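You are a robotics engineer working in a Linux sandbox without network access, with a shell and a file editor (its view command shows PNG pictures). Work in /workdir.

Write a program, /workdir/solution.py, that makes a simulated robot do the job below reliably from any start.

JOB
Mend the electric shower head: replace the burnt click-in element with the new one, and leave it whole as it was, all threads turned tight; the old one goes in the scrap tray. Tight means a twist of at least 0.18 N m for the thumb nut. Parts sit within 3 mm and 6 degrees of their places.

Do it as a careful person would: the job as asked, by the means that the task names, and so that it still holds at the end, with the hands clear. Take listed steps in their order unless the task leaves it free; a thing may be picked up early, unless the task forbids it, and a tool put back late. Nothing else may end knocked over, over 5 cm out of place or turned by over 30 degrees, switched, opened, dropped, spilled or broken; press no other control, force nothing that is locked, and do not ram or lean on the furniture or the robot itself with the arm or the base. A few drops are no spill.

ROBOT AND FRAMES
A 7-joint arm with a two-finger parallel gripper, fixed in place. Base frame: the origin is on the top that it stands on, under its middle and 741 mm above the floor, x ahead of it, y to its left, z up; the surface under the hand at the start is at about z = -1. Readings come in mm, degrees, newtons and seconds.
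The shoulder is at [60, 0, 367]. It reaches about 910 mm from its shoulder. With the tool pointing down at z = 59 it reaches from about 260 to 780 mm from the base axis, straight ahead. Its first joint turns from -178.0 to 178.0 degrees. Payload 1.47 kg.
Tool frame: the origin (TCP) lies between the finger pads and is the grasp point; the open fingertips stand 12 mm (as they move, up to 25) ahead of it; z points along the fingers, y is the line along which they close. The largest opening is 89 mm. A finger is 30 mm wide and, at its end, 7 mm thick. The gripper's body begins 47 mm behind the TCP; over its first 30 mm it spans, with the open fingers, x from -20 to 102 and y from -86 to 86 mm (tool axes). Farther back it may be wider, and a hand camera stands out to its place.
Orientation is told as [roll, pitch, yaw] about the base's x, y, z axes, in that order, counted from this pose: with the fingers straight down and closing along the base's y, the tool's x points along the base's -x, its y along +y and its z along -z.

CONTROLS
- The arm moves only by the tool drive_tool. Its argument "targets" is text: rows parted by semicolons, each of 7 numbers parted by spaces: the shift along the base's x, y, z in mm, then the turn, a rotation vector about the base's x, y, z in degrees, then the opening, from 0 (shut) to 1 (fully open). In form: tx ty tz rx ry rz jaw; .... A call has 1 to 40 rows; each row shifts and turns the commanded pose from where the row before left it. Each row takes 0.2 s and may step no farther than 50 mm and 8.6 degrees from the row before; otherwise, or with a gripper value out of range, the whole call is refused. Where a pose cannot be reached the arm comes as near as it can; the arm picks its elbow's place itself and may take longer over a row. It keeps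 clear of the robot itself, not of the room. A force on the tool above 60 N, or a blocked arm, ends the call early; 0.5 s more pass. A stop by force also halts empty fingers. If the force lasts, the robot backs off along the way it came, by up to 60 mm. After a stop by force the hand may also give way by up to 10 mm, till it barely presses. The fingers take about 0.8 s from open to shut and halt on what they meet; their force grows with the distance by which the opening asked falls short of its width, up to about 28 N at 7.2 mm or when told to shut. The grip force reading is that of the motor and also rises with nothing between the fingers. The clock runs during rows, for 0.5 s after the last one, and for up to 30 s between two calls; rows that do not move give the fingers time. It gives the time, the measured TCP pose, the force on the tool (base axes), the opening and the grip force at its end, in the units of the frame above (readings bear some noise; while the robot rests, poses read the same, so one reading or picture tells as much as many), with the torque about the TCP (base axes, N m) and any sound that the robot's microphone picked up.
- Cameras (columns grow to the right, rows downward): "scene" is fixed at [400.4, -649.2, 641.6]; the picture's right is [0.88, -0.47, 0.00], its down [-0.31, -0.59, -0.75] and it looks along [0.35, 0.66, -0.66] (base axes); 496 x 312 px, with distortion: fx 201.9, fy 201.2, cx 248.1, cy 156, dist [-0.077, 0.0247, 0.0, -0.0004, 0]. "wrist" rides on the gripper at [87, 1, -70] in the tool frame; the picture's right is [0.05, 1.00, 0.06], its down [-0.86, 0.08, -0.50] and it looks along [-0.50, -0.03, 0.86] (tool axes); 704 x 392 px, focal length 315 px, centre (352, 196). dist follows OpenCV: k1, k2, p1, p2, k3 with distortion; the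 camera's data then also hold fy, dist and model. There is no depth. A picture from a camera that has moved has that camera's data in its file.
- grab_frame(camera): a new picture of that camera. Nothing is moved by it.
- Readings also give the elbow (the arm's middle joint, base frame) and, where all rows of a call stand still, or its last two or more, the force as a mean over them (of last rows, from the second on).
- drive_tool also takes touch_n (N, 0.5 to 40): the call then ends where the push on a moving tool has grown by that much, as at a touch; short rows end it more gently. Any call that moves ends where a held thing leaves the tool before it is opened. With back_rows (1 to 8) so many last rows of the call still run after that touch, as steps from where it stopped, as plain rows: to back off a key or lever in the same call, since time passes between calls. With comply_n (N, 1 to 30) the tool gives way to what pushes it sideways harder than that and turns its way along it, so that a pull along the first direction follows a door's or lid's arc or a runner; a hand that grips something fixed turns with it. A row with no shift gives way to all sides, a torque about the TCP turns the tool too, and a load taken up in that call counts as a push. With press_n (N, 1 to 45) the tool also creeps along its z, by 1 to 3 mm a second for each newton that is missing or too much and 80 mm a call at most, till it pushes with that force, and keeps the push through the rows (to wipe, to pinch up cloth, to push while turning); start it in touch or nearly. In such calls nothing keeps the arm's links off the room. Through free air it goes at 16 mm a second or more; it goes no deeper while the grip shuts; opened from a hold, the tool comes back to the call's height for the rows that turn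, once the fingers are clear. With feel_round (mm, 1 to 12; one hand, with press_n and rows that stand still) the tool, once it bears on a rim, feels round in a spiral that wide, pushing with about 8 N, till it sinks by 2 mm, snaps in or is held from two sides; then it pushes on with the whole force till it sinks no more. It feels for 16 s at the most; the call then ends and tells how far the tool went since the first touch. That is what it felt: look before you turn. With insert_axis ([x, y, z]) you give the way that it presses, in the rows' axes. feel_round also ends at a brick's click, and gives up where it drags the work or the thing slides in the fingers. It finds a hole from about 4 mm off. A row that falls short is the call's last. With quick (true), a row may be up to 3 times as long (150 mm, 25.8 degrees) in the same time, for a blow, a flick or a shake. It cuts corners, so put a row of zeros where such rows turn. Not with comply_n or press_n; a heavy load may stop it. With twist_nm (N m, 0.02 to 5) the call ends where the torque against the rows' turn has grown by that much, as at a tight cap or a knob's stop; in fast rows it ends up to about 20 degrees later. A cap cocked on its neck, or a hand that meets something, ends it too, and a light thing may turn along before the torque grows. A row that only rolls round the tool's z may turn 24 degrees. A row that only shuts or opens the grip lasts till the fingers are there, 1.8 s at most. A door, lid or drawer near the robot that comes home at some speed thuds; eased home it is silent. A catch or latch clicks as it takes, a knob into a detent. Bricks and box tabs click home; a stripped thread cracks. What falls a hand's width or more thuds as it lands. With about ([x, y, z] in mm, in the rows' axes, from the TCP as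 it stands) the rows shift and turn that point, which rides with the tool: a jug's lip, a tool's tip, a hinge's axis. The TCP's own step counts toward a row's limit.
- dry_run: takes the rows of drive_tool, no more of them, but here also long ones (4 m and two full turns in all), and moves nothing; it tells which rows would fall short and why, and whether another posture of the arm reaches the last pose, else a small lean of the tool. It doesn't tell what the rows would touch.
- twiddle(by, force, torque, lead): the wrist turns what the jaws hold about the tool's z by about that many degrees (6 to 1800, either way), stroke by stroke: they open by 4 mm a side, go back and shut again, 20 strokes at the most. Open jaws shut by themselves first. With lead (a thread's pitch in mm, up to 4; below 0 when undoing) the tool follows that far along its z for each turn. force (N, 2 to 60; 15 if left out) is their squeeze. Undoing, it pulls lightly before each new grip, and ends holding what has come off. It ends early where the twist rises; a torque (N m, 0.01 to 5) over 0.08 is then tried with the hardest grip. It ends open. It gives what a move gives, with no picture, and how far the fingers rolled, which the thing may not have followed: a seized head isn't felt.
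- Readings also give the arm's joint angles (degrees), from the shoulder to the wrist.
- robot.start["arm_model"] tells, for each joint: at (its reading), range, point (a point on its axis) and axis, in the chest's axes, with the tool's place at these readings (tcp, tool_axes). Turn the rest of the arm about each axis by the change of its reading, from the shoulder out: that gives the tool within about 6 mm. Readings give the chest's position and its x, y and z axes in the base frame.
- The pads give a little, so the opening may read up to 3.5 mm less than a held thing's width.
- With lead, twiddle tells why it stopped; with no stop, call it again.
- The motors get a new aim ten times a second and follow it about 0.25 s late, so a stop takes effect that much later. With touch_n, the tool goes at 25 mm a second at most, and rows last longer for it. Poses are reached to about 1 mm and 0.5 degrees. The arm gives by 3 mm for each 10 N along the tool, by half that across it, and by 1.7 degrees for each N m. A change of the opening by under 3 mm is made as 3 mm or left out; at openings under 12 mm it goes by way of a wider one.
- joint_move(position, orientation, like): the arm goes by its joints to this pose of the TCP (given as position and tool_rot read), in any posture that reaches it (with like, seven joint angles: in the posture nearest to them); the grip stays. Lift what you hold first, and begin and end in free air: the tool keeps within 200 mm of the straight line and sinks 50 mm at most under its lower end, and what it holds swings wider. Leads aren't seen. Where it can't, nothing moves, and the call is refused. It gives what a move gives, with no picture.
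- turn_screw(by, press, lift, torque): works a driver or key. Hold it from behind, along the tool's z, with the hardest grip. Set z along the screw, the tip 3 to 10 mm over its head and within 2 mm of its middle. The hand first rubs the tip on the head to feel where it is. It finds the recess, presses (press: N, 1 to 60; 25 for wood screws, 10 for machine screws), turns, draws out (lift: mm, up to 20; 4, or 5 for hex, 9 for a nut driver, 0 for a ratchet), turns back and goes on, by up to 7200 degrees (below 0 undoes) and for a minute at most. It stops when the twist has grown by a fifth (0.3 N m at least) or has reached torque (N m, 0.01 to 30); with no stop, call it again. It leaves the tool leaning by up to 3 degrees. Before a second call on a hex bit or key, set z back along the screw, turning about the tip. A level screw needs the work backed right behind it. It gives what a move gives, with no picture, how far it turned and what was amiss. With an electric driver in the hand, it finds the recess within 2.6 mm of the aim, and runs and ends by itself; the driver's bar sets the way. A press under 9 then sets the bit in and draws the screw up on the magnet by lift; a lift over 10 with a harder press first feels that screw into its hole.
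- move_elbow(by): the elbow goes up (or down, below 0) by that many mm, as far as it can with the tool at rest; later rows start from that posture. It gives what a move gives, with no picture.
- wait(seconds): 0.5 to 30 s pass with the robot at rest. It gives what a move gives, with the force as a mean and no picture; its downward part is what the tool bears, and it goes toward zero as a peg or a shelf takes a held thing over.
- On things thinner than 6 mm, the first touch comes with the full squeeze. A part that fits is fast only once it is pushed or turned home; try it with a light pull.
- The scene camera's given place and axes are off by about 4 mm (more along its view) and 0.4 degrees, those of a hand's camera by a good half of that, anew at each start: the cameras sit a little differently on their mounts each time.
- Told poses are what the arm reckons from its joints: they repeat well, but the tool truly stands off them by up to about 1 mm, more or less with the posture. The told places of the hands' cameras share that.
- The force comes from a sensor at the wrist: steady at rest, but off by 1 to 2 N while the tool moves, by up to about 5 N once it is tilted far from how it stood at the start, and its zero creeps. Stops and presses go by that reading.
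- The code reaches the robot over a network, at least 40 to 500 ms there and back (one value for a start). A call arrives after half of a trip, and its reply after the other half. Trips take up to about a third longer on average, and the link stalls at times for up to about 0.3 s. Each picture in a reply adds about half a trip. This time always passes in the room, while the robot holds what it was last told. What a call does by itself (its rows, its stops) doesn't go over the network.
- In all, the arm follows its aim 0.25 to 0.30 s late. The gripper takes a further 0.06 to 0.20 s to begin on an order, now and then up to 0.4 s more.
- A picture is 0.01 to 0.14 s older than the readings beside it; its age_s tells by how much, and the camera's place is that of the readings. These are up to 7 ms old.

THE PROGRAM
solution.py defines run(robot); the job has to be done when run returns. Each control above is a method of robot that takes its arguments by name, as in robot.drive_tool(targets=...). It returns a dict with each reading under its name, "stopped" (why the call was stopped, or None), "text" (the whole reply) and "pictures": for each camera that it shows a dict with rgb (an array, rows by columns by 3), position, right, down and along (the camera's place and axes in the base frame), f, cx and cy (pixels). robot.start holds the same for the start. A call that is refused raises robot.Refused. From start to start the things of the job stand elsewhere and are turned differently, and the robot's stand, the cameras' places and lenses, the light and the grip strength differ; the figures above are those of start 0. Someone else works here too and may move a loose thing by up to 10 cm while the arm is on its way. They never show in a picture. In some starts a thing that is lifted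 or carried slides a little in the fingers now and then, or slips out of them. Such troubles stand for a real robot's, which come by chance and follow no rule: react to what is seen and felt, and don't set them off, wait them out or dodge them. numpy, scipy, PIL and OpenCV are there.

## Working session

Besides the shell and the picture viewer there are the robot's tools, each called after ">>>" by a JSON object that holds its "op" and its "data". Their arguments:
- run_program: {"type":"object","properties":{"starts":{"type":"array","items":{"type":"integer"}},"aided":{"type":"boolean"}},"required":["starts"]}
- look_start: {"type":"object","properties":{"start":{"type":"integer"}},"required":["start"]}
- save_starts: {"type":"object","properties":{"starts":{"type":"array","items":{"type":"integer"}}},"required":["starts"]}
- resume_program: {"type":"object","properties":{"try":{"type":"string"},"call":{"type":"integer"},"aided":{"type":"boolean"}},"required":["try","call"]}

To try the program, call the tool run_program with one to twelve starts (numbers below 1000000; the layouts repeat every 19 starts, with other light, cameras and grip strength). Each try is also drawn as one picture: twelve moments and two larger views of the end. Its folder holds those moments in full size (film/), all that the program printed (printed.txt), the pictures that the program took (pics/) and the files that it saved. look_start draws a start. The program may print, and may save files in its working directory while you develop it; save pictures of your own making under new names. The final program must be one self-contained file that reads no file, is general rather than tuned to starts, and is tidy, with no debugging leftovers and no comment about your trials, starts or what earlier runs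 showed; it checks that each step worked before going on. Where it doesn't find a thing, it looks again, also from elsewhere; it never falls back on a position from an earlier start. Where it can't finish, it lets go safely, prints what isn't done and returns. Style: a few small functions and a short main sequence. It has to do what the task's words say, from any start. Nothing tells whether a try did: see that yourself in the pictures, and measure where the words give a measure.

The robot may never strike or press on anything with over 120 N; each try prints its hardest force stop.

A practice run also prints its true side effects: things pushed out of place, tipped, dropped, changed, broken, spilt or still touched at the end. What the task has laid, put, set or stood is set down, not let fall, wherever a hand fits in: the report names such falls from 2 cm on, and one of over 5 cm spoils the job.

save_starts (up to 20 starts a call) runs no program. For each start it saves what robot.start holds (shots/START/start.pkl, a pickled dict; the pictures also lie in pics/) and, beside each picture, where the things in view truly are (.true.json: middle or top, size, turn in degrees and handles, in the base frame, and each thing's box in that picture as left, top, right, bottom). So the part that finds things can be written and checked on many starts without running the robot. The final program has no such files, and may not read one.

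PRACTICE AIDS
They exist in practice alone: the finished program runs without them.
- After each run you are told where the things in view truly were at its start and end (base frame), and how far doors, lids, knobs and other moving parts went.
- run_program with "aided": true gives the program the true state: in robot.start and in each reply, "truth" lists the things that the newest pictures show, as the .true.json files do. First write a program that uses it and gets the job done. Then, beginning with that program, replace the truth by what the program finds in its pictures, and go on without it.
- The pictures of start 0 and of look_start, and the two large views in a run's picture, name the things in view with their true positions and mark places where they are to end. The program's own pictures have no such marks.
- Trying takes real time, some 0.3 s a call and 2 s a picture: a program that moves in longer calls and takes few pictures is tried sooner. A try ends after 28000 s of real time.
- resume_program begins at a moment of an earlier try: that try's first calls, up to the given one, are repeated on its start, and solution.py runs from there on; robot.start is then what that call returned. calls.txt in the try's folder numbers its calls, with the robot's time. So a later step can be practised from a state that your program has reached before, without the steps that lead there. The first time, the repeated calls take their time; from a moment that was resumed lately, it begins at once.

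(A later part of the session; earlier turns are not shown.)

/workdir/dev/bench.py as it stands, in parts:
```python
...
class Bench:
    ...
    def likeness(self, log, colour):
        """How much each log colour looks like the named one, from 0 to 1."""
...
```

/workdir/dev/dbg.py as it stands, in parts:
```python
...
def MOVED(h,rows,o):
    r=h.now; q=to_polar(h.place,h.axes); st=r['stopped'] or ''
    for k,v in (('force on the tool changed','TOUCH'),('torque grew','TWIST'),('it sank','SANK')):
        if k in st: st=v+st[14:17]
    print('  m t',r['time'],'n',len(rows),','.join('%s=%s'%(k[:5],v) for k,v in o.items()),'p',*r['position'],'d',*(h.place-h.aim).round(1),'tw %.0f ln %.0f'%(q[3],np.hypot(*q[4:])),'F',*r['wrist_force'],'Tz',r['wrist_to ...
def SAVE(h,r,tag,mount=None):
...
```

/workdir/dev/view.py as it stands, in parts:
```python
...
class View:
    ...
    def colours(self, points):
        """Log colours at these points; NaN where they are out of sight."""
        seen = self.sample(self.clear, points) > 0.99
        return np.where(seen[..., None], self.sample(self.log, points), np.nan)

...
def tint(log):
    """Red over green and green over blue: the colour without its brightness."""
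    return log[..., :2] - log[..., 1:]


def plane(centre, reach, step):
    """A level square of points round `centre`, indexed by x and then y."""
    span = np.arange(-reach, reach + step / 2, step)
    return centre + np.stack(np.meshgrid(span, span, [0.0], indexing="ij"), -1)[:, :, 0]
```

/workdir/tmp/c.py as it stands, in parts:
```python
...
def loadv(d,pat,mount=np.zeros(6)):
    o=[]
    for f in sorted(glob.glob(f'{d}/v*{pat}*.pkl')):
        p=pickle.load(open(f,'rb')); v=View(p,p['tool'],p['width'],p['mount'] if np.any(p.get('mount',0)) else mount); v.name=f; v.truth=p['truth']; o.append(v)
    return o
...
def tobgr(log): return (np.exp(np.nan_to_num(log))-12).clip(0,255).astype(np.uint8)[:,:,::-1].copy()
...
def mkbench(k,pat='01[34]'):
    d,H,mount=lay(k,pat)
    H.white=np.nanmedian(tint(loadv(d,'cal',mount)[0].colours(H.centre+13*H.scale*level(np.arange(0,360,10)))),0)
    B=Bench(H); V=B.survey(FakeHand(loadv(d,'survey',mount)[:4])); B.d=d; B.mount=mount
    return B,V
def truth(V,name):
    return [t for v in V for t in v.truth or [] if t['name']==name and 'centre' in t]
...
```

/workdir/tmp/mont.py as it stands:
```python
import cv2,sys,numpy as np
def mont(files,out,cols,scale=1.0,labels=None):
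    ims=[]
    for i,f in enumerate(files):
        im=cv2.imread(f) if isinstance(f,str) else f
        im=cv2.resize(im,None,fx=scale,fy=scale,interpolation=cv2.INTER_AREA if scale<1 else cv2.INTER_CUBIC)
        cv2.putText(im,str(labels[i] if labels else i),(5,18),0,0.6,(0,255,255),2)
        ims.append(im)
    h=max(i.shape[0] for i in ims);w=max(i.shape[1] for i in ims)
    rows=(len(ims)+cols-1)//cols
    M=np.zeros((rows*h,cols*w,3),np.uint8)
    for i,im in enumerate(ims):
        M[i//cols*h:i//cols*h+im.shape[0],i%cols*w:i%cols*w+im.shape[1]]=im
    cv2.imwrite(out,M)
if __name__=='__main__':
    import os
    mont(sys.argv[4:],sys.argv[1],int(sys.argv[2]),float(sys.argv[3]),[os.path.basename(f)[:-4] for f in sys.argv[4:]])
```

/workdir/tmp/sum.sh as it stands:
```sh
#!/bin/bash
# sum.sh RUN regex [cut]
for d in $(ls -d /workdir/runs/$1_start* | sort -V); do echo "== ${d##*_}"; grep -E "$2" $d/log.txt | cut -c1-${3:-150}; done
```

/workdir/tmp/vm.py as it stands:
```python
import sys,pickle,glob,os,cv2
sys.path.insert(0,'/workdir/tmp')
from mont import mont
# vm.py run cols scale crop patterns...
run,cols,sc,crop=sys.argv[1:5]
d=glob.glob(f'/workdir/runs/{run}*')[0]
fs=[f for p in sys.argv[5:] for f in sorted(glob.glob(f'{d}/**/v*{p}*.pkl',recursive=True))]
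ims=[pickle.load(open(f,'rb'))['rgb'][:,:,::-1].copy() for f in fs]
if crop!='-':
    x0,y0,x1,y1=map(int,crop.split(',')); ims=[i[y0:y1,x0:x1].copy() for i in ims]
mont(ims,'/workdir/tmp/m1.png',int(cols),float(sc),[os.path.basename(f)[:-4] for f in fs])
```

```bash
cd /workdir; tmp/sum.sh 030 "MISSED|JUMP|reach|wide|Trouble|thud|set down|left the" 110 | tr '\n' '|' | sed 's/==/\n==/g; s/set down new element/sd/g'; echo; for k in 7 18; do grep -E "SEEN|SHOT|cost" runs/030_start$k/log.txt | cut -c1-140; done; grep -h "SEEN.*new" runs/030_start*/log.txt | awk '{print $5}' | sort | tr '\n' ' '
```

```text
== start2|  m t 3.3 n 0 JUMP=1 p 386.0 248.6 409.6 d 0.0 0.0 0.0 tw 0 ln 28 F -0.3 0.9 1.1 Tz -0.07 w 88.8 j 37 -34 0 14|out of reach, approached as far as the arm can: row 1|sd -0.2|sd -0.84|
== start4|  m t 3.1 n 0 JUMP=1 p 308.8 -325.8 409.5 d 0.0 0.0 0.0 tw -0 ln 28 F -0.2 0.1 0.0 Tz 0.0 w 88.8 j -51 -34 -1 |sd 0.4|sd -0.18|
== start7|  m t 4.3 n 0 JUMP=1 p 468.5 -41.4 410.0 d 0.0 0.0 0.0 tw -0 ln 28 F -0.5 -0.3 0.8 Tz 0.03 w 88.9 j -5 -34 0 1|sd -0.7|sd 0.2|sd -1.03|out of reach, approached as far as the arm can: row 1|
== start8|  m t 3.7 n 0 JUMP=1 p 451.2 -123.7 409.6 d 0.0 0.0 0.0 tw -0 ln 28 F 0.6 -0.6 -0.9 Tz 0.04 w 88.7 j -17 -34 0|sd 0.1|sd 0.08|out of reach, approached as far as the arm can: row 1|
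== start10|  m t 3.8 n 0 JUMP=1 p 450.3 125.7 410.1 d 0.0 0.0 0.0 tw -0 ln 28 F 0.1 0.6 0.5 Tz -0.09 w 88.7 j 17 -34 1 14|sd -0.3|sd 0.63|
== start12|  m t 3.5 n 0 JUMP=1 p 395.9 235.0 409.7 d 0.0 0.0 0.0 tw 0 ln 28 F 0.2 -0.1 0.0 Tz 0.01 w 88.8 j 35 -34 0 144|sd -0.0|sd 0.5|out of reach, approached as far as the arm can: row 1|
== start13|  m t 3.5 n 0 JUMP=1 p 339.0 300.5 410.0 d 0.0 0.0 0.0 tw 0 ln 28 F -0.1 0.1 0.0 Tz 0.01 w 88.8 j 46 -34 1 144|sd 0.2|sd 0.1|sd 0.58|
== start14|  m t 3.2 n 0 JUMP=1 p 361.0 278.4 409.4 d 0.0 0.0 0.0 tw -0 ln 28 F -0.3 -0.2 -0.2 Tz 0.0 w 88.7 j 42 -34 1 1|sd 0.2|out of reach, approached as far as the arm can: row 1|sd -0.55|
== start16|  m t 3.6 n 0 JUMP=1 p 436.2 -162.4 409.9 d 0.0 0.0 0.0 tw -0 ln 28 F 0.2 0.1 0.1 Tz -0.01 w 88.9 j -23 -34 0 |sd -0.0|sd -0.25|
== start18|  m t 3.5 n 0 JUMP=1 p 445.0 141.7 409.6 d 0.0 0.0 0.0 tw -0 ln 28 F -0.2 0.0 -0.2 Tz -0.01 w 88.7 j 20 -34 0 |out of reach, approached as far as the arm can: row 1|wide new element 0.37 [205.78 190.62   9.95]|out of reach, approached as far as the arm can: row 1|wide new element 0.59 [331.2  165.04  22.65]|wide new element 0.32 [609.14 230.87   9.95]|wide new element 0.52 [572.27 244.18   9.95]|sd 0.2|out of reach, approached as far as the arm can: row 1|out of reach, approached as far as the arm can: row 6 (row 6: joint 5 at its end (1 is at the shoulder); short|  m t 120.5 n 0 JUMP=1 p 558.6 -78.3 360.0 d 0.0 0.0 0.0 tw -2 ln 60 F 0.0 -0.6 -0.1 Tz 0.07 w 42.8 j -18 -10 |sd 1.85|
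SEEN 13 scrap tray 0.96 [369.91 166.6   12.76] up from last 2.0 err [0.91 0.6  1.76] yaw -158.0 tilt 0
SEEN 14 new element 0.78 [814.9  330.72  12.33] pin -36 from last 0.7 err [ 1.9  -0.28  1.33] yaw -37.0 tilt 94
SEEN 15 new element 0.79 [814.9  331.22  12.33] pin -37 from last 0.5 err [1.9  0.22 1.33] yaw -37.0 tilt 94
grip cost new element 10.08
SEEN 16 new element 0.79 [814.9  331.22  12.33] pin -37 from last 0.0 err [1.9  0.22 1.33] yaw -37.0 tilt 94
drop cost new element 9.59
SHOT 17 parked new element true-thought [-1.49 -0.24 -0.63] yaw -135.0 tilt 94
SEEN 18 new element 0.76 [577.49 -48.01  12.33] pin -135 from last 1.6 err [ 0.49 -1.01  1.33] yaw -135.0 tilt 94
grip cost new element 3.66
SEEN 19 new element 0.81 [578.49 -48.01  12.33] pin -135 from last 1.0 err [ 1.49 -1.01  1.33] yaw -135.0 tilt 94
drop cost new element 6.37
SHOT 20 parked new element true-thought [-0.53  0.07 -1.51] yaw 175.0 tilt 94
SEEN 21 new element 0.81 [578.28 -47.32  12.33] pin 175 from last 0.8 err [ 1.28 -0.32  1.33] yaw 175.0 tilt 94
grip cost new element 1.35
SEEN 22 new element 0.76 [577.28 -47.32  12.33] pin 175 from last 1.0 err [ 0.28 -0.32  1.33] yaw 175.0 tilt 94
drop cost new element 1.43
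SHOT 23 parked new element true-thought [-1.85 -0.12 -0.47] yaw 15.0 tilt 0
SEEN 24 new element 0.97 [370.85 310.12  25.53] up from last 0.0 err [1.85 0.12 1.53] yaw 15.0 tilt 0
grip cost new element 0.5
SEEN 13 scrap tray 0.72 [266.98 199.88  10.91] up from last 2.0 err [-0.02 -0.12 -0.09] yaw 30.0 tilt 0
SEEN 14 new element 0.49 [332.91 161.65   9.95] pin -58 from last 4.2
SEEN 17 new element 0.49 [331.95 160.54   9.95] pin -61 from last 5.1
SEEN 18 new element 0.49 [333.7  161.04   9.95] pin -55 from last 5.0
SEEN 19 new element 0.65 [243.2  142.29   9.95] pin 153 from last 91.5
SEEN 22 new element 0.77 [571.02 244.68   9.95] pin 180 from last 252.1 err [-0.98  0.68 -0.05] yaw -178.0 tilt 94
SEEN 23 new element 0.76 [571.02 244.18   9.95] pin -179 from last 0.5 err [-0.98  0.18 -0.05] yaw -178.0 tilt 94
grip cost new element 6.86
SEEN 24 new element 0.86 [571.02 244.18   9.95] pin -179 from last 0.0 err [-0.98  0.18 -0.05] yaw -178.0 tilt 94
drop cost new element 6.48
SHOT 25 parked new element true-thought [ 0.96  0.05 -0.16] yaw 170.0 tilt 94
SEEN 26 new element 0.64 [573.54 -82.05   9.95] pin 169 from last 0.5 err [-1.46 -0.05 -0.05] yaw 170.0 tilt 94
grip cost new element 1.6
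SEEN 27 new element 0.63 [573.54 -81.05   9.95] pin 169 from last 1.0 err [-1.46  0.95 -0.05] yaw 170.0 tilt 94
drop cost new element 0.47
SHOT 28 parked new element true-thought [-0.14  0.39 -1.48] yaw -30.0 tilt 0
SEEN 29 new element 0.88 [ 376.64 -164.64   22.65] up from last 0.9 err [-0.36  0.36 -0.35] yaw -30.0 tilt 0
grip cost new element 0.14
0.49 0.49 0.49 0.63 0.63 0.64 0.65 0.73 0.75 0.75 0.75 0.76 0.76 0.76 0.76 0.77 0.77 0.78 0.78 0.78 0.79 0.79 0.79 0.79 0.79 0.80 0.80 0.80 0.80 0.81 0.81 0.81 0.81 0.81 0.81 0.81 0.81 0.82 0.82 0.82 0.82 0.82 0.82 0.82 0.82 0.82 0.82 0.83 0.83 0.83 0.83 0.83 0.84 0.84 0.86 0.87 0.88 0.88 0.88 0.89 0.96 0.96 0.96 0.96 0.97 0.97 0.97 0.98 
```

```bash
cd /workdir && sed -i "s/r\['text'\].index('out of reach')-150:\]\[:400\]/r['text'].index('out of reach'):][:130].replace(chr(10),' ')/" dev/dbg.py; for k in 2 7 8 12 14 18; do grep -E "^  m t|out of reach" runs/030_start$k/log.txt | grep -B2 "out of reach" | sed 's/ F .* j / j /' | cut -c1-135; done; python tmp/vm.py 030_start18 3 0.8 - 013 014 022 026 027 029
```

```text
  m t 76.8 n 25  p 577.1 59.7 31.7 d -0.5 -0.0 -1.7 tw -101 ln 5 j 44 50 -36 111 40 35 78  
  m t 78.2 n 0 elbow=1 p 577.7 60.3 32.5 d 0.6 0.6 0.8 tw -101 ln 5 j 24 42 -16 113 12 28 96 ist_torque: [-0.05, 0.01, 0.0]
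out of reach, approached as far as the arm can: row 1
  m t 154.5 n 7  p 354.3 292.3 89.6 d 0.1 -0.3 -0.2 tw 0 ln 10 j -11 28 47 142 -68 19 50  
  m t 156.0 n 0 elbow=1 p 354.4 292.8 89.6 d 0.2 0.2 -0.2 tw 0 ln 10 j 8 21 29 144 -51 10 39 ist_torque: [-0.01, -0.1, -0.01]
out of reach, approached as far as the arm can: row 1
  m t 111.8 n 16  p 310.4 163.9 96.2 d 0.7 0.2 1.0 tw -54 ln 10 j -9 33 64 149 103 -40 -38  
  m t 113.1 n 0 elbow=1 p 310.4 163.8 95.7 d 0.5 0.1 0.3 tw -54 ln 10 j 11 22 43 146 118 -28 -49 st_torque: [-0.01, 0.02, 0.0]
out of reach, approached as far as the arm can: row 1
  m t 109.9 n 7  p 205.7 357.0 82.7 d -0.2 0.2 -0.9 tw 1 ln 10 j 0 32 56 146 -80 23 58  
  m t 111.7 n 0 elbow=1 p 205.8 356.8 82.3 d -0.1 -0.0 -1.1 tw 1 ln 10 j 50 17 10 152 -33 2 25 st_torque: [0.02, -0.04, -0.01]
out of reach, approached as far as the arm can: row 1
  m t 85.5 n 12  p 539.8 -95.5 85.4 d 1.1 -0.1 -0.2 tw -0 ln 10 j 53 54 -63 126 81 44 -52  
  m t 87.3 n 0 elbow=1 p 539.1 -95.3 85.4 d 0.2 0.1 -0.2 tw -0 ln 10 j 8 27 -15 132 28 13 -21 st_torque: [-0.05, 0.01, -0.01]
out of reach, approached as far as the arm can: row 1
  m t 59.8 n 8  p 294.2 218.9 352.6 d 0.2 -0.0 -0.1 tw 5 ln 8 j -75 59 135 144 -42 80 33  
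  m t 61.3 n 0 elbow=1 p 293.9 218.9 351.6 d -0.1 -0.0 -1.1 tw 5 ln 8 j -118 39 163 147 -12 63 5 torque: [-0.04, -0.02, -0.01]
out of reach, approached as far as the arm can: row 1
  m t 65.0 n 10  p 367.9 -133.1 339.3 d -0.2 -0.6 0.1 tw 5 ln 18 j -155 57 139 153 -43 62 29  
  m t 66.2 n 0 elbow=1 p 368.3 -132.3 339.2 d 0.2 0.3 -0.0 tw 5 ln 18 j -171 48 151 155 -28 53 17 _torque: [0.0, 0.0, -0.01]
out of reach, approached as far as the arm can: row 1
--
  m t 108.8 n 5  p 543.3 -88.9 83.6 d -0.5 0.5 -0.2 tw 1 ln 10 j -142 -39 135 127 63 27 -46  
  m t 110.1 n 0 elbow=1 p 544.1 -89.5 83.8 d 0.4 -0.2 0.0 tw 1 ln 10 j -167 -29 161 130 34 15 -27 torque: [-0.01, -0.09, 0.0]
out of reach, approached as far as the arm can: row 1
  m t 114.1 n 6  p 556.9 -81.2 69.4 d 0.0 0.0 0.0 tw -2 ln 56 j -116 -66 123 137 175 45 -115 rque: [0.02, 0.03, 0.04]
out of reach, approached as far as the arm can: row 6 (row 6: joint 5 at its end (1 is at the shoulder); short by 2.0 mm and 4.0 degree
```

View /workdir/tmp/m1.png

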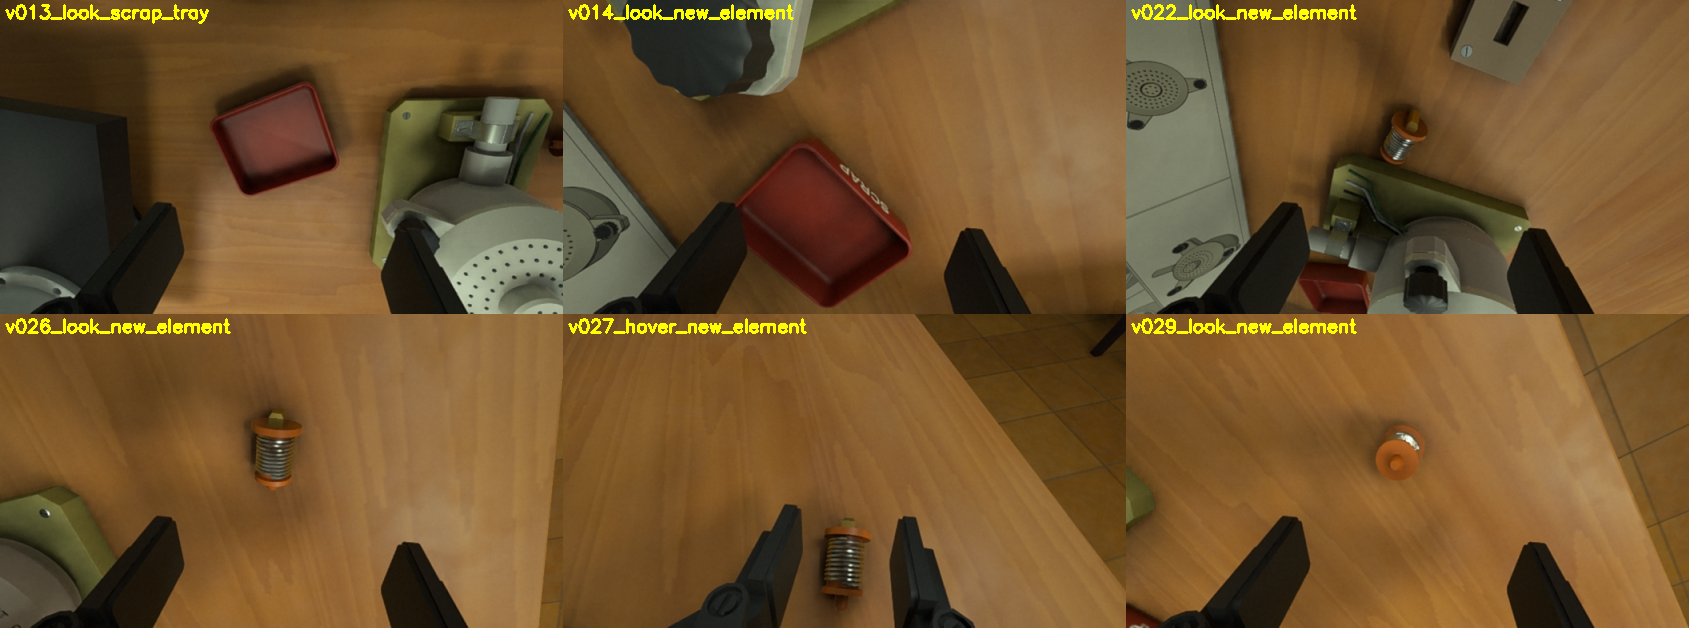

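```bash
cd /workdir && cat > tmp/t12.py <<'EOF'
exec(open('/workdir/tmp/c.py').read())
ims=[];lab=[]
for k in (2,4,7,8,10,12,13,14,16,18):
    B,V=mkbench(k,'030')
    v=[v for v in loadv(B.d,'look_new') if truth([v],'new element') and truth([v],'new element')[0]['tilt']>50][-1]
    c=np.array(truth([v],'new element')[0]['centre']); G=plane(c,45,0.5); L=v.colours(G); t=tint(L)-B.head.white
    med=np.nanmedian(t,(0,1)); hi=t[t[...,0]>np.nanpercentile(t[...,0],97.5)].mean(0)
    vt=loadv(B.d,'look_scrap')[0]; tt=np.nanmedian(tint(vt.colours(plane(np.array(truth([vt],'scrap tray')[0]['centre']),30,1.))),(0,1))-B.head.white
    print(k,'white',B.head.white,'wood',B.wood,'local',med,'orange',hi,'tray',tt)
    g=lambda a:np.dstack([(np.nan_to_num(a)*255).clip(0,255).astype(np.uint8)]*3)
    ims.append(np.vstack([tobgr(L),g((t[...,0]-med[0])*1.6+.3),g(B.likeness(L,'orange')),g(B.likeness(L,'grey'))])); lab.append(k)
mont(ims,'/workdir/tmp/m1.png',10,1,lab)
EOF
python tmp/t12.py
```

```text
2 white [0.06 0.07] wood [0.32 0.1 ] local [0.33 0.1 ] orange [0.74 0.68] tray [0.58 0.08]
4 white [0.04 0.15] wood [0.36 0.3 ] local [0.38 0.31] orange [0.82 0.84] tray [ 0.65 -0.08]
7 white [0.08 0.1 ] wood [0.31 0.75] local [0.33 0.74] orange [0.68 0.7 ] tray [ 0.69 -0.03]
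8 white [0.09 0.09] wood [0.22 1.02] local [0.24 1.03] orange [0.79 1.04] tray [0.7  0.18]
10 white [0.05 0.07] wood [0.18 0.76] local [0.21 0.78] orange [0.77 1.11] tray [0.65 0.09]
12 white [0.02 0.12] wood [0.38 0.54] local [0.41 0.54] orange [0.8  1.01] tray [ 0.65 -0.06]
13 white [0.08 0.12] wood [0.23 0.56] local [0.24 0.54] orange [0.72 0.74] tray [ 0.64 -0.01]
14 white [-0.01  0.02] wood [0.25 0.33] local [0.28 0.32] orange [0.59 0.84] tray [ 0.57 -0.03]
16 white [0.05 0.07] wood [0.15 0.59] local [0.17 0.62] orange [0.73 0.57] tray [ 0.61 -0.02]
18 white [-0.06  0.16] wood [0.38 0.39] local [0.4 0.4] orange [0.63 0.87] tray [0.56 0.03]
```

View /workdir/tmp/m1.png

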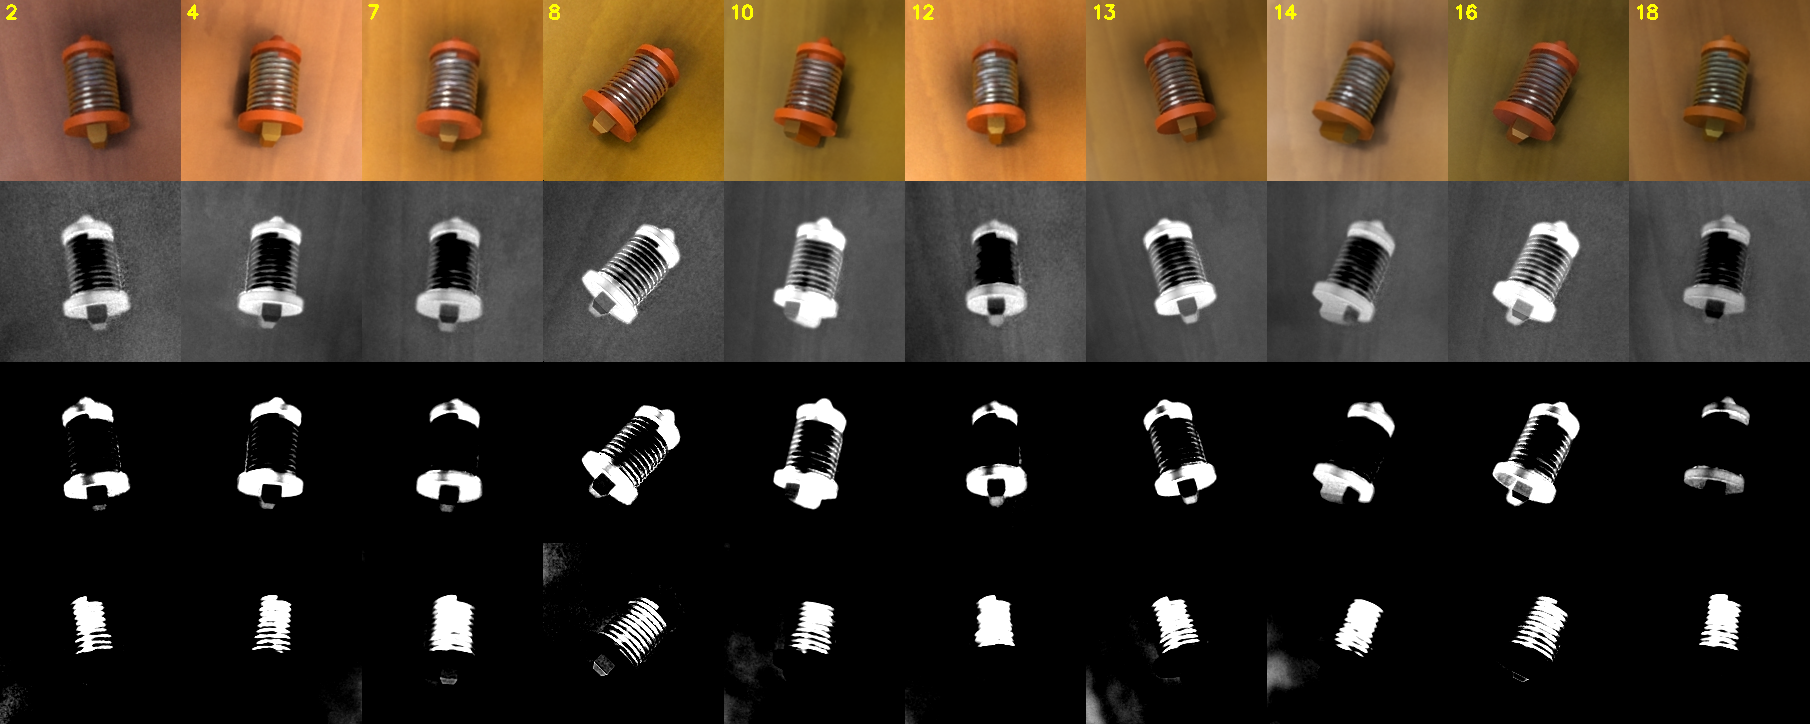

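```bash
cd /workdir && ls && ls dev && cat dev/build.sh && cat dev/hand.py
```

```text
__pycache__
dev
pics
runs
shots
solution.py
start0
tmp
bench.py
build.sh
dbg.py
e1.py
e2.py
e3.py
e4.py
e5.py
hand.py
head.py
job.py
lib0.py
parts.py
plan.py
view.py
#!/bin/sh
# build.sh [UNTIL]
cd /workdir/dev; (cat hand.py view.py head.py bench.py parts.py plan.py dbg.py; [ -n "$1" ] && echo "UNTIL='$1'"; cat job.py) > ../solution.py; python -m py_compile ../solution.py; python -m pyflakes ../solution.py 2>/dev/null; wc -l ../solution.py
from collections import namedtuple
from contextlib import suppress
from functools import lru_cache
from itertools import product

import cv2
import numpy as np
from scipy import ndimage, optimize
from scipy.spatial import cKDTree
from scipy.spatial.transform import Rotation

UP = np.array([0.0, 0.0, 1.0])
SHOULDER = np.array([60.0, 0.0, 367.0])
FINGERS_DOWN = np.diag([-1.0, 1.0, -1.0])
FULL_OPENING = 88.8

Grip = namedtuple("Grip", "place axes width opening way")


class Trouble(Exception):
    """A step did not work."""


class Stuck(Trouble):
    """The arm can't follow in its present posture."""


class Missed(Trouble):
    """A part is not where, or not as, it was thought to be; the step can be tried again."""


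def turn(vector):
    return Rotation.from_rotvec(vector, degrees=True).as_matrix()


def turn_vector(matrix):
    return Rotation.from_matrix(matrix).as_rotvec(degrees=True)


def wrap(angle, period=360.0):
    return (angle + period / 2) % period - period / 2


def level(angle):
    """Level unit vector(s) at that angle from the base's x."""
    a = np.radians(angle)
    return np.stack([np.cos(a), np.sin(a), 0 * a], -1)


def heading(vector):
    return np.degrees(np.arctan2(vector[1], vector[0]))


def unit(vector):
    return vector / np.linalg.norm(vector, axis=-1, keepdims=True)


def at(place, z):
    return np.array([place[0], place[1], z])


def apart(a, b):
    return np.hypot(a[0] - b[0], a[1] - b[1])


def swing(a, b):
    """The shortest rotation vector that takes direction a to b."""
    cross = np.cross(a, b)
    size = np.linalg.norm(cross)
    return cross / max(size, 1e-9) * np.degrees(np.arctan2(size, a @ b))


def downward(yaw):
    return turn(yaw * UP) @ FINGERS_DOWN


def easy_yaw(place):
    """The yaw at which the last joint is in the middle of its range."""
    return heading(at(place, 0) - SHOULDER) + 180


def tip_length(opening):
    """How far the fingertips stand ahead of the TCP."""
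    return np.interp(opening, [0, 10, 25, 40, 55, 70, 89], [24.6, 25.2, 25.5, 24.7, 22.6, 19.1, 13.0])


def to_polar(place, axes):
    """A pose as (bearing, radius, height, twist from the easy yaw, lean sideways, lean inward)."""
    bearing, lean = heading(place - SHOULDER), swing(-UP, axes[:, 2])
    twist = wrap(heading((turn(-lean) @ axes)[:, 0]) - bearing)
    return np.array([bearing, apart(place, SHOULDER), place[2], twist, lean @ level(bearing), lean @ level(bearing + 90)])


def from_polar(q):
    lean = q[4] * level(q[0]) + q[5] * level(q[0] + 90)
    return at(SHOULDER + q[1] * level(q[0]), q[2]), turn(lean) @ downward(q[0] + 180 + q[3])


class Hand:
    """Moves the tool and keeps track of the pose that it was last told."""

    def __init__(self, robot):
        self.robot = robot
        self.now = robot.start
        self.aim, self.aim_axes = self.place, self.axes
        self.opening = self.width
        self.mount = np.zeros(6)
        self.held, self.hold, self.heard = None, None, ""
        camera = robot.grab_frame(camera="wrist")["pictures"]["wrist"]
        self.eye = self.axes.T @ (camera["position"] - self.place)
        self.gaze = self.axes.T @ unit(camera["along"] - 0.08 * camera["down"])

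    place = property(lambda self: np.array(self.now["position"], float))
    force = property(lambda self: np.array(self.now.get("mean force", self.now["wrist_force"]), float))
    torque = property(lambda self: np.array(self.now["wrist_torque"], float))
    width = property(lambda self: self.now["width"])

    @property
    def axes(self):
        return Rotation.from_euler("xyz", self.now["tool_rot"], degrees=True).as_matrix() @ FINGERS_DOWN

    def drive(self, rows, **options):
        """Runs rows of (shift, turn, opening in mm); returns why they were stopped, if they were."""
        rows = np.round(np.array(rows, float), 3)
        text = "; ".join(" ".join(f"{v:.3f}" for v in (*r[:6], np.clip(r[6] / FULL_OPENING, 0, 1))) for r in rows)
        self.now = self.robot.drive_tool(targets=text, **options)
        self.opening = rows[-1, 6]
        shift = rows[:, :3].sum(0)
        stopped = self.now["stopped"] or ("out of reach" if "out of reach" in self.now["text"] else None)
        if stopped and "touch_n" in options and not rows[:, 3:6].any() and "row's line" in stopped:
            self.aim = self.aim + unit(shift) * (unit(shift) @ (self.place - self.aim))
        elif stopped or "press_n" in options or "comply_n" in options:
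            self.aim, self.aim_axes = self.place - (0 if stopped else 0.3 * self.force[2] * UP), self.axes
        else:
            self.aim = self.aim + shift
            for row in rows:
                self.aim_axes = turn(row[3:6]) @ self.aim_axes
        self.heard += self.now.get("heard", "")
        MOVED(self, rows, options)
        if stopped and "left the tool" in stopped:
            raise Missed("the part slipped out of the fingers")
        return stopped

    def still(self, opening=None):
        return [0, 0, 0, 0, 0, 0, self.opening if opening is None else opening]

    def grip(self, opening):
        self.drive([self.still(opening)])

    def line(self, place, step=20.0, **options):
        """A straight move that keeps the tool's axes."""
        shift = place - self.aim
        n = int(np.clip(np.ceil(np.linalg.norm(shift) / step), 1, 40))
        return self.drive([[*shift / n, 0, 0, 0, self.opening]] * n, **options)

    def rise(self, by, step=20.0, **options):
        return self.line(self.aim + by * UP, step, **options)

    def ease(self):
        """Stops pushing or pulling."""
        self.line(at(self.aim, self.place[2]))

    def take(self, part):
        """Notes how the part sits between the fingers."""
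        self.held, self.hold = part, ((part.middle - self.place) @ self.axes * [1, 0, 1], self.axes.T @ part.frame)

    def release(self, spare=16):
        """Opens the fingers, and notes where that leaves the part."""
        if self.held:
            self.held.middle, self.held.frame = self.place + self.axes @ self.hold[0], self.axes @ self.hold[1]
        self.held = None
        self.grip(self.width + spare)

    def pose_for(self, middle, frame):
        """The tool pose that brings the held part to this one."""
        axes = frame @ self.hold[1].T
        return middle - axes @ self.hold[0], axes

    def load(self):
        """The held part, with what may hang under it, as balls in the tool frame."""
        if not self.held:
            return np.zeros((0, 4))
        points = np.vstack(self.held.pieces + [rod(min(self.held.radius + 25, 45), 0, -self.held.half - self.held.below)] * (self.held.below > 0))
        return np.pad(self.hold[0] + points @ self.hold[1].T, ((0, 0), (0, 1)))

    def rows_to(self, place, axes, opening):
        a, b = to_polar(self.aim, self.aim_axes), to_polar(place, axes)
        for n in range(1, 120):
            poses = [from_polar(a + (b - a) * k / n) for k in range(n + 1)]
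            rows = np.array([[*p1 - p0, *turn_vector(r1 @ r0.T), opening]
                             for (p0, r0), (p1, r1) in zip(poses, poses[1:])])
            if np.linalg.norm(rows[:, :3], axis=1).max() < 40 and np.linalg.norm(rows[:, 3:6], axis=1).max() < 8.4:
                return rows

    def go(self, place, axes=None, opening=None):
        """A move through free air, on an arc round the robot."""
        axes = self.aim_axes if axes is None else axes
        rows = self.rows_to(np.array(place, float), axes, self.opening if opening is None else opening)
        for first in range(0, len(rows), 40):
            stopped = self.drive(rows[first:first + 40])
            if stopped:
                raise (Stuck if "reach" in stopped else Trouble)(stopped)
        miss = self.place - self.aim
        share = 1.0 if np.linalg.norm(miss) > 1.5 else 0.2
        self.aim = self.aim + share * miss
        miss = turn_vector(self.axes @ self.aim_axes.T)
        self.aim_axes = turn(miss * (1.0 if np.linalg.norm(miss) > 0.7 else 0.2)) @ self.aim_axes

    def jump(self, place, axes):
        """Goes by the joints to a pose high above the bench, elbow up and wrist unwound."""
        angles = Rotation.from_matrix(axes @ FINGERS_DOWN).as_euler("xyz", degrees=True)
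        self.now = self.robot.joint_move(position=place.tolist(), orientation=angles.tolist(),
                                         like=[float(heading(place - SHOULDER)), 0, 0, 120, 0, 45, 0])
        self.aim, self.aim_axes = self.place, self.axes
        MOVED(self, [], {'JUMP': 1})

    def raise_elbow(self):
        aside = (self.now["elbow"] - SHOULDER) @ level(easy_yaw(self.aim - 250 * self.aim_axes[:, 2]) + 90)
        if abs(aside) > 90 and self.aim_axes[2, 2] < -0.95:
            with suppress(self.robot.Refused):
                self.now = self.robot.move_elbow(by=250)
                MOVED(self, [], {'elbow': 1})

    def view(self, tag=""):
        reply = self.robot.grab_frame(camera="wrist")
        SAVE(self, reply, tag, self.mount)
        return View(reply["pictures"]["wrist"], (self.place, self.axes), self.width, self.mount)

    def viewpoint(self, target, distance, pitch=0.0, twist=0.0):
        """The tool pose from which the camera sees `target`; at a pitch of 30 it looks straight down."""
        yaw = easy_yaw(target) + twist
        axes = turn(pitch * level(yaw + 90)) @ downward(yaw)
        return target - axes @ (self.eye + distance * self.gaze), axes

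    def overhead(self, target, height):
        radius = apart(target, SHOULDER)
        short = radius - np.clip(radius, 400, 740)
        return self.viewpoint(target, np.hypot(short, height), 26 + np.degrees(np.arctan2(short, height)))
```

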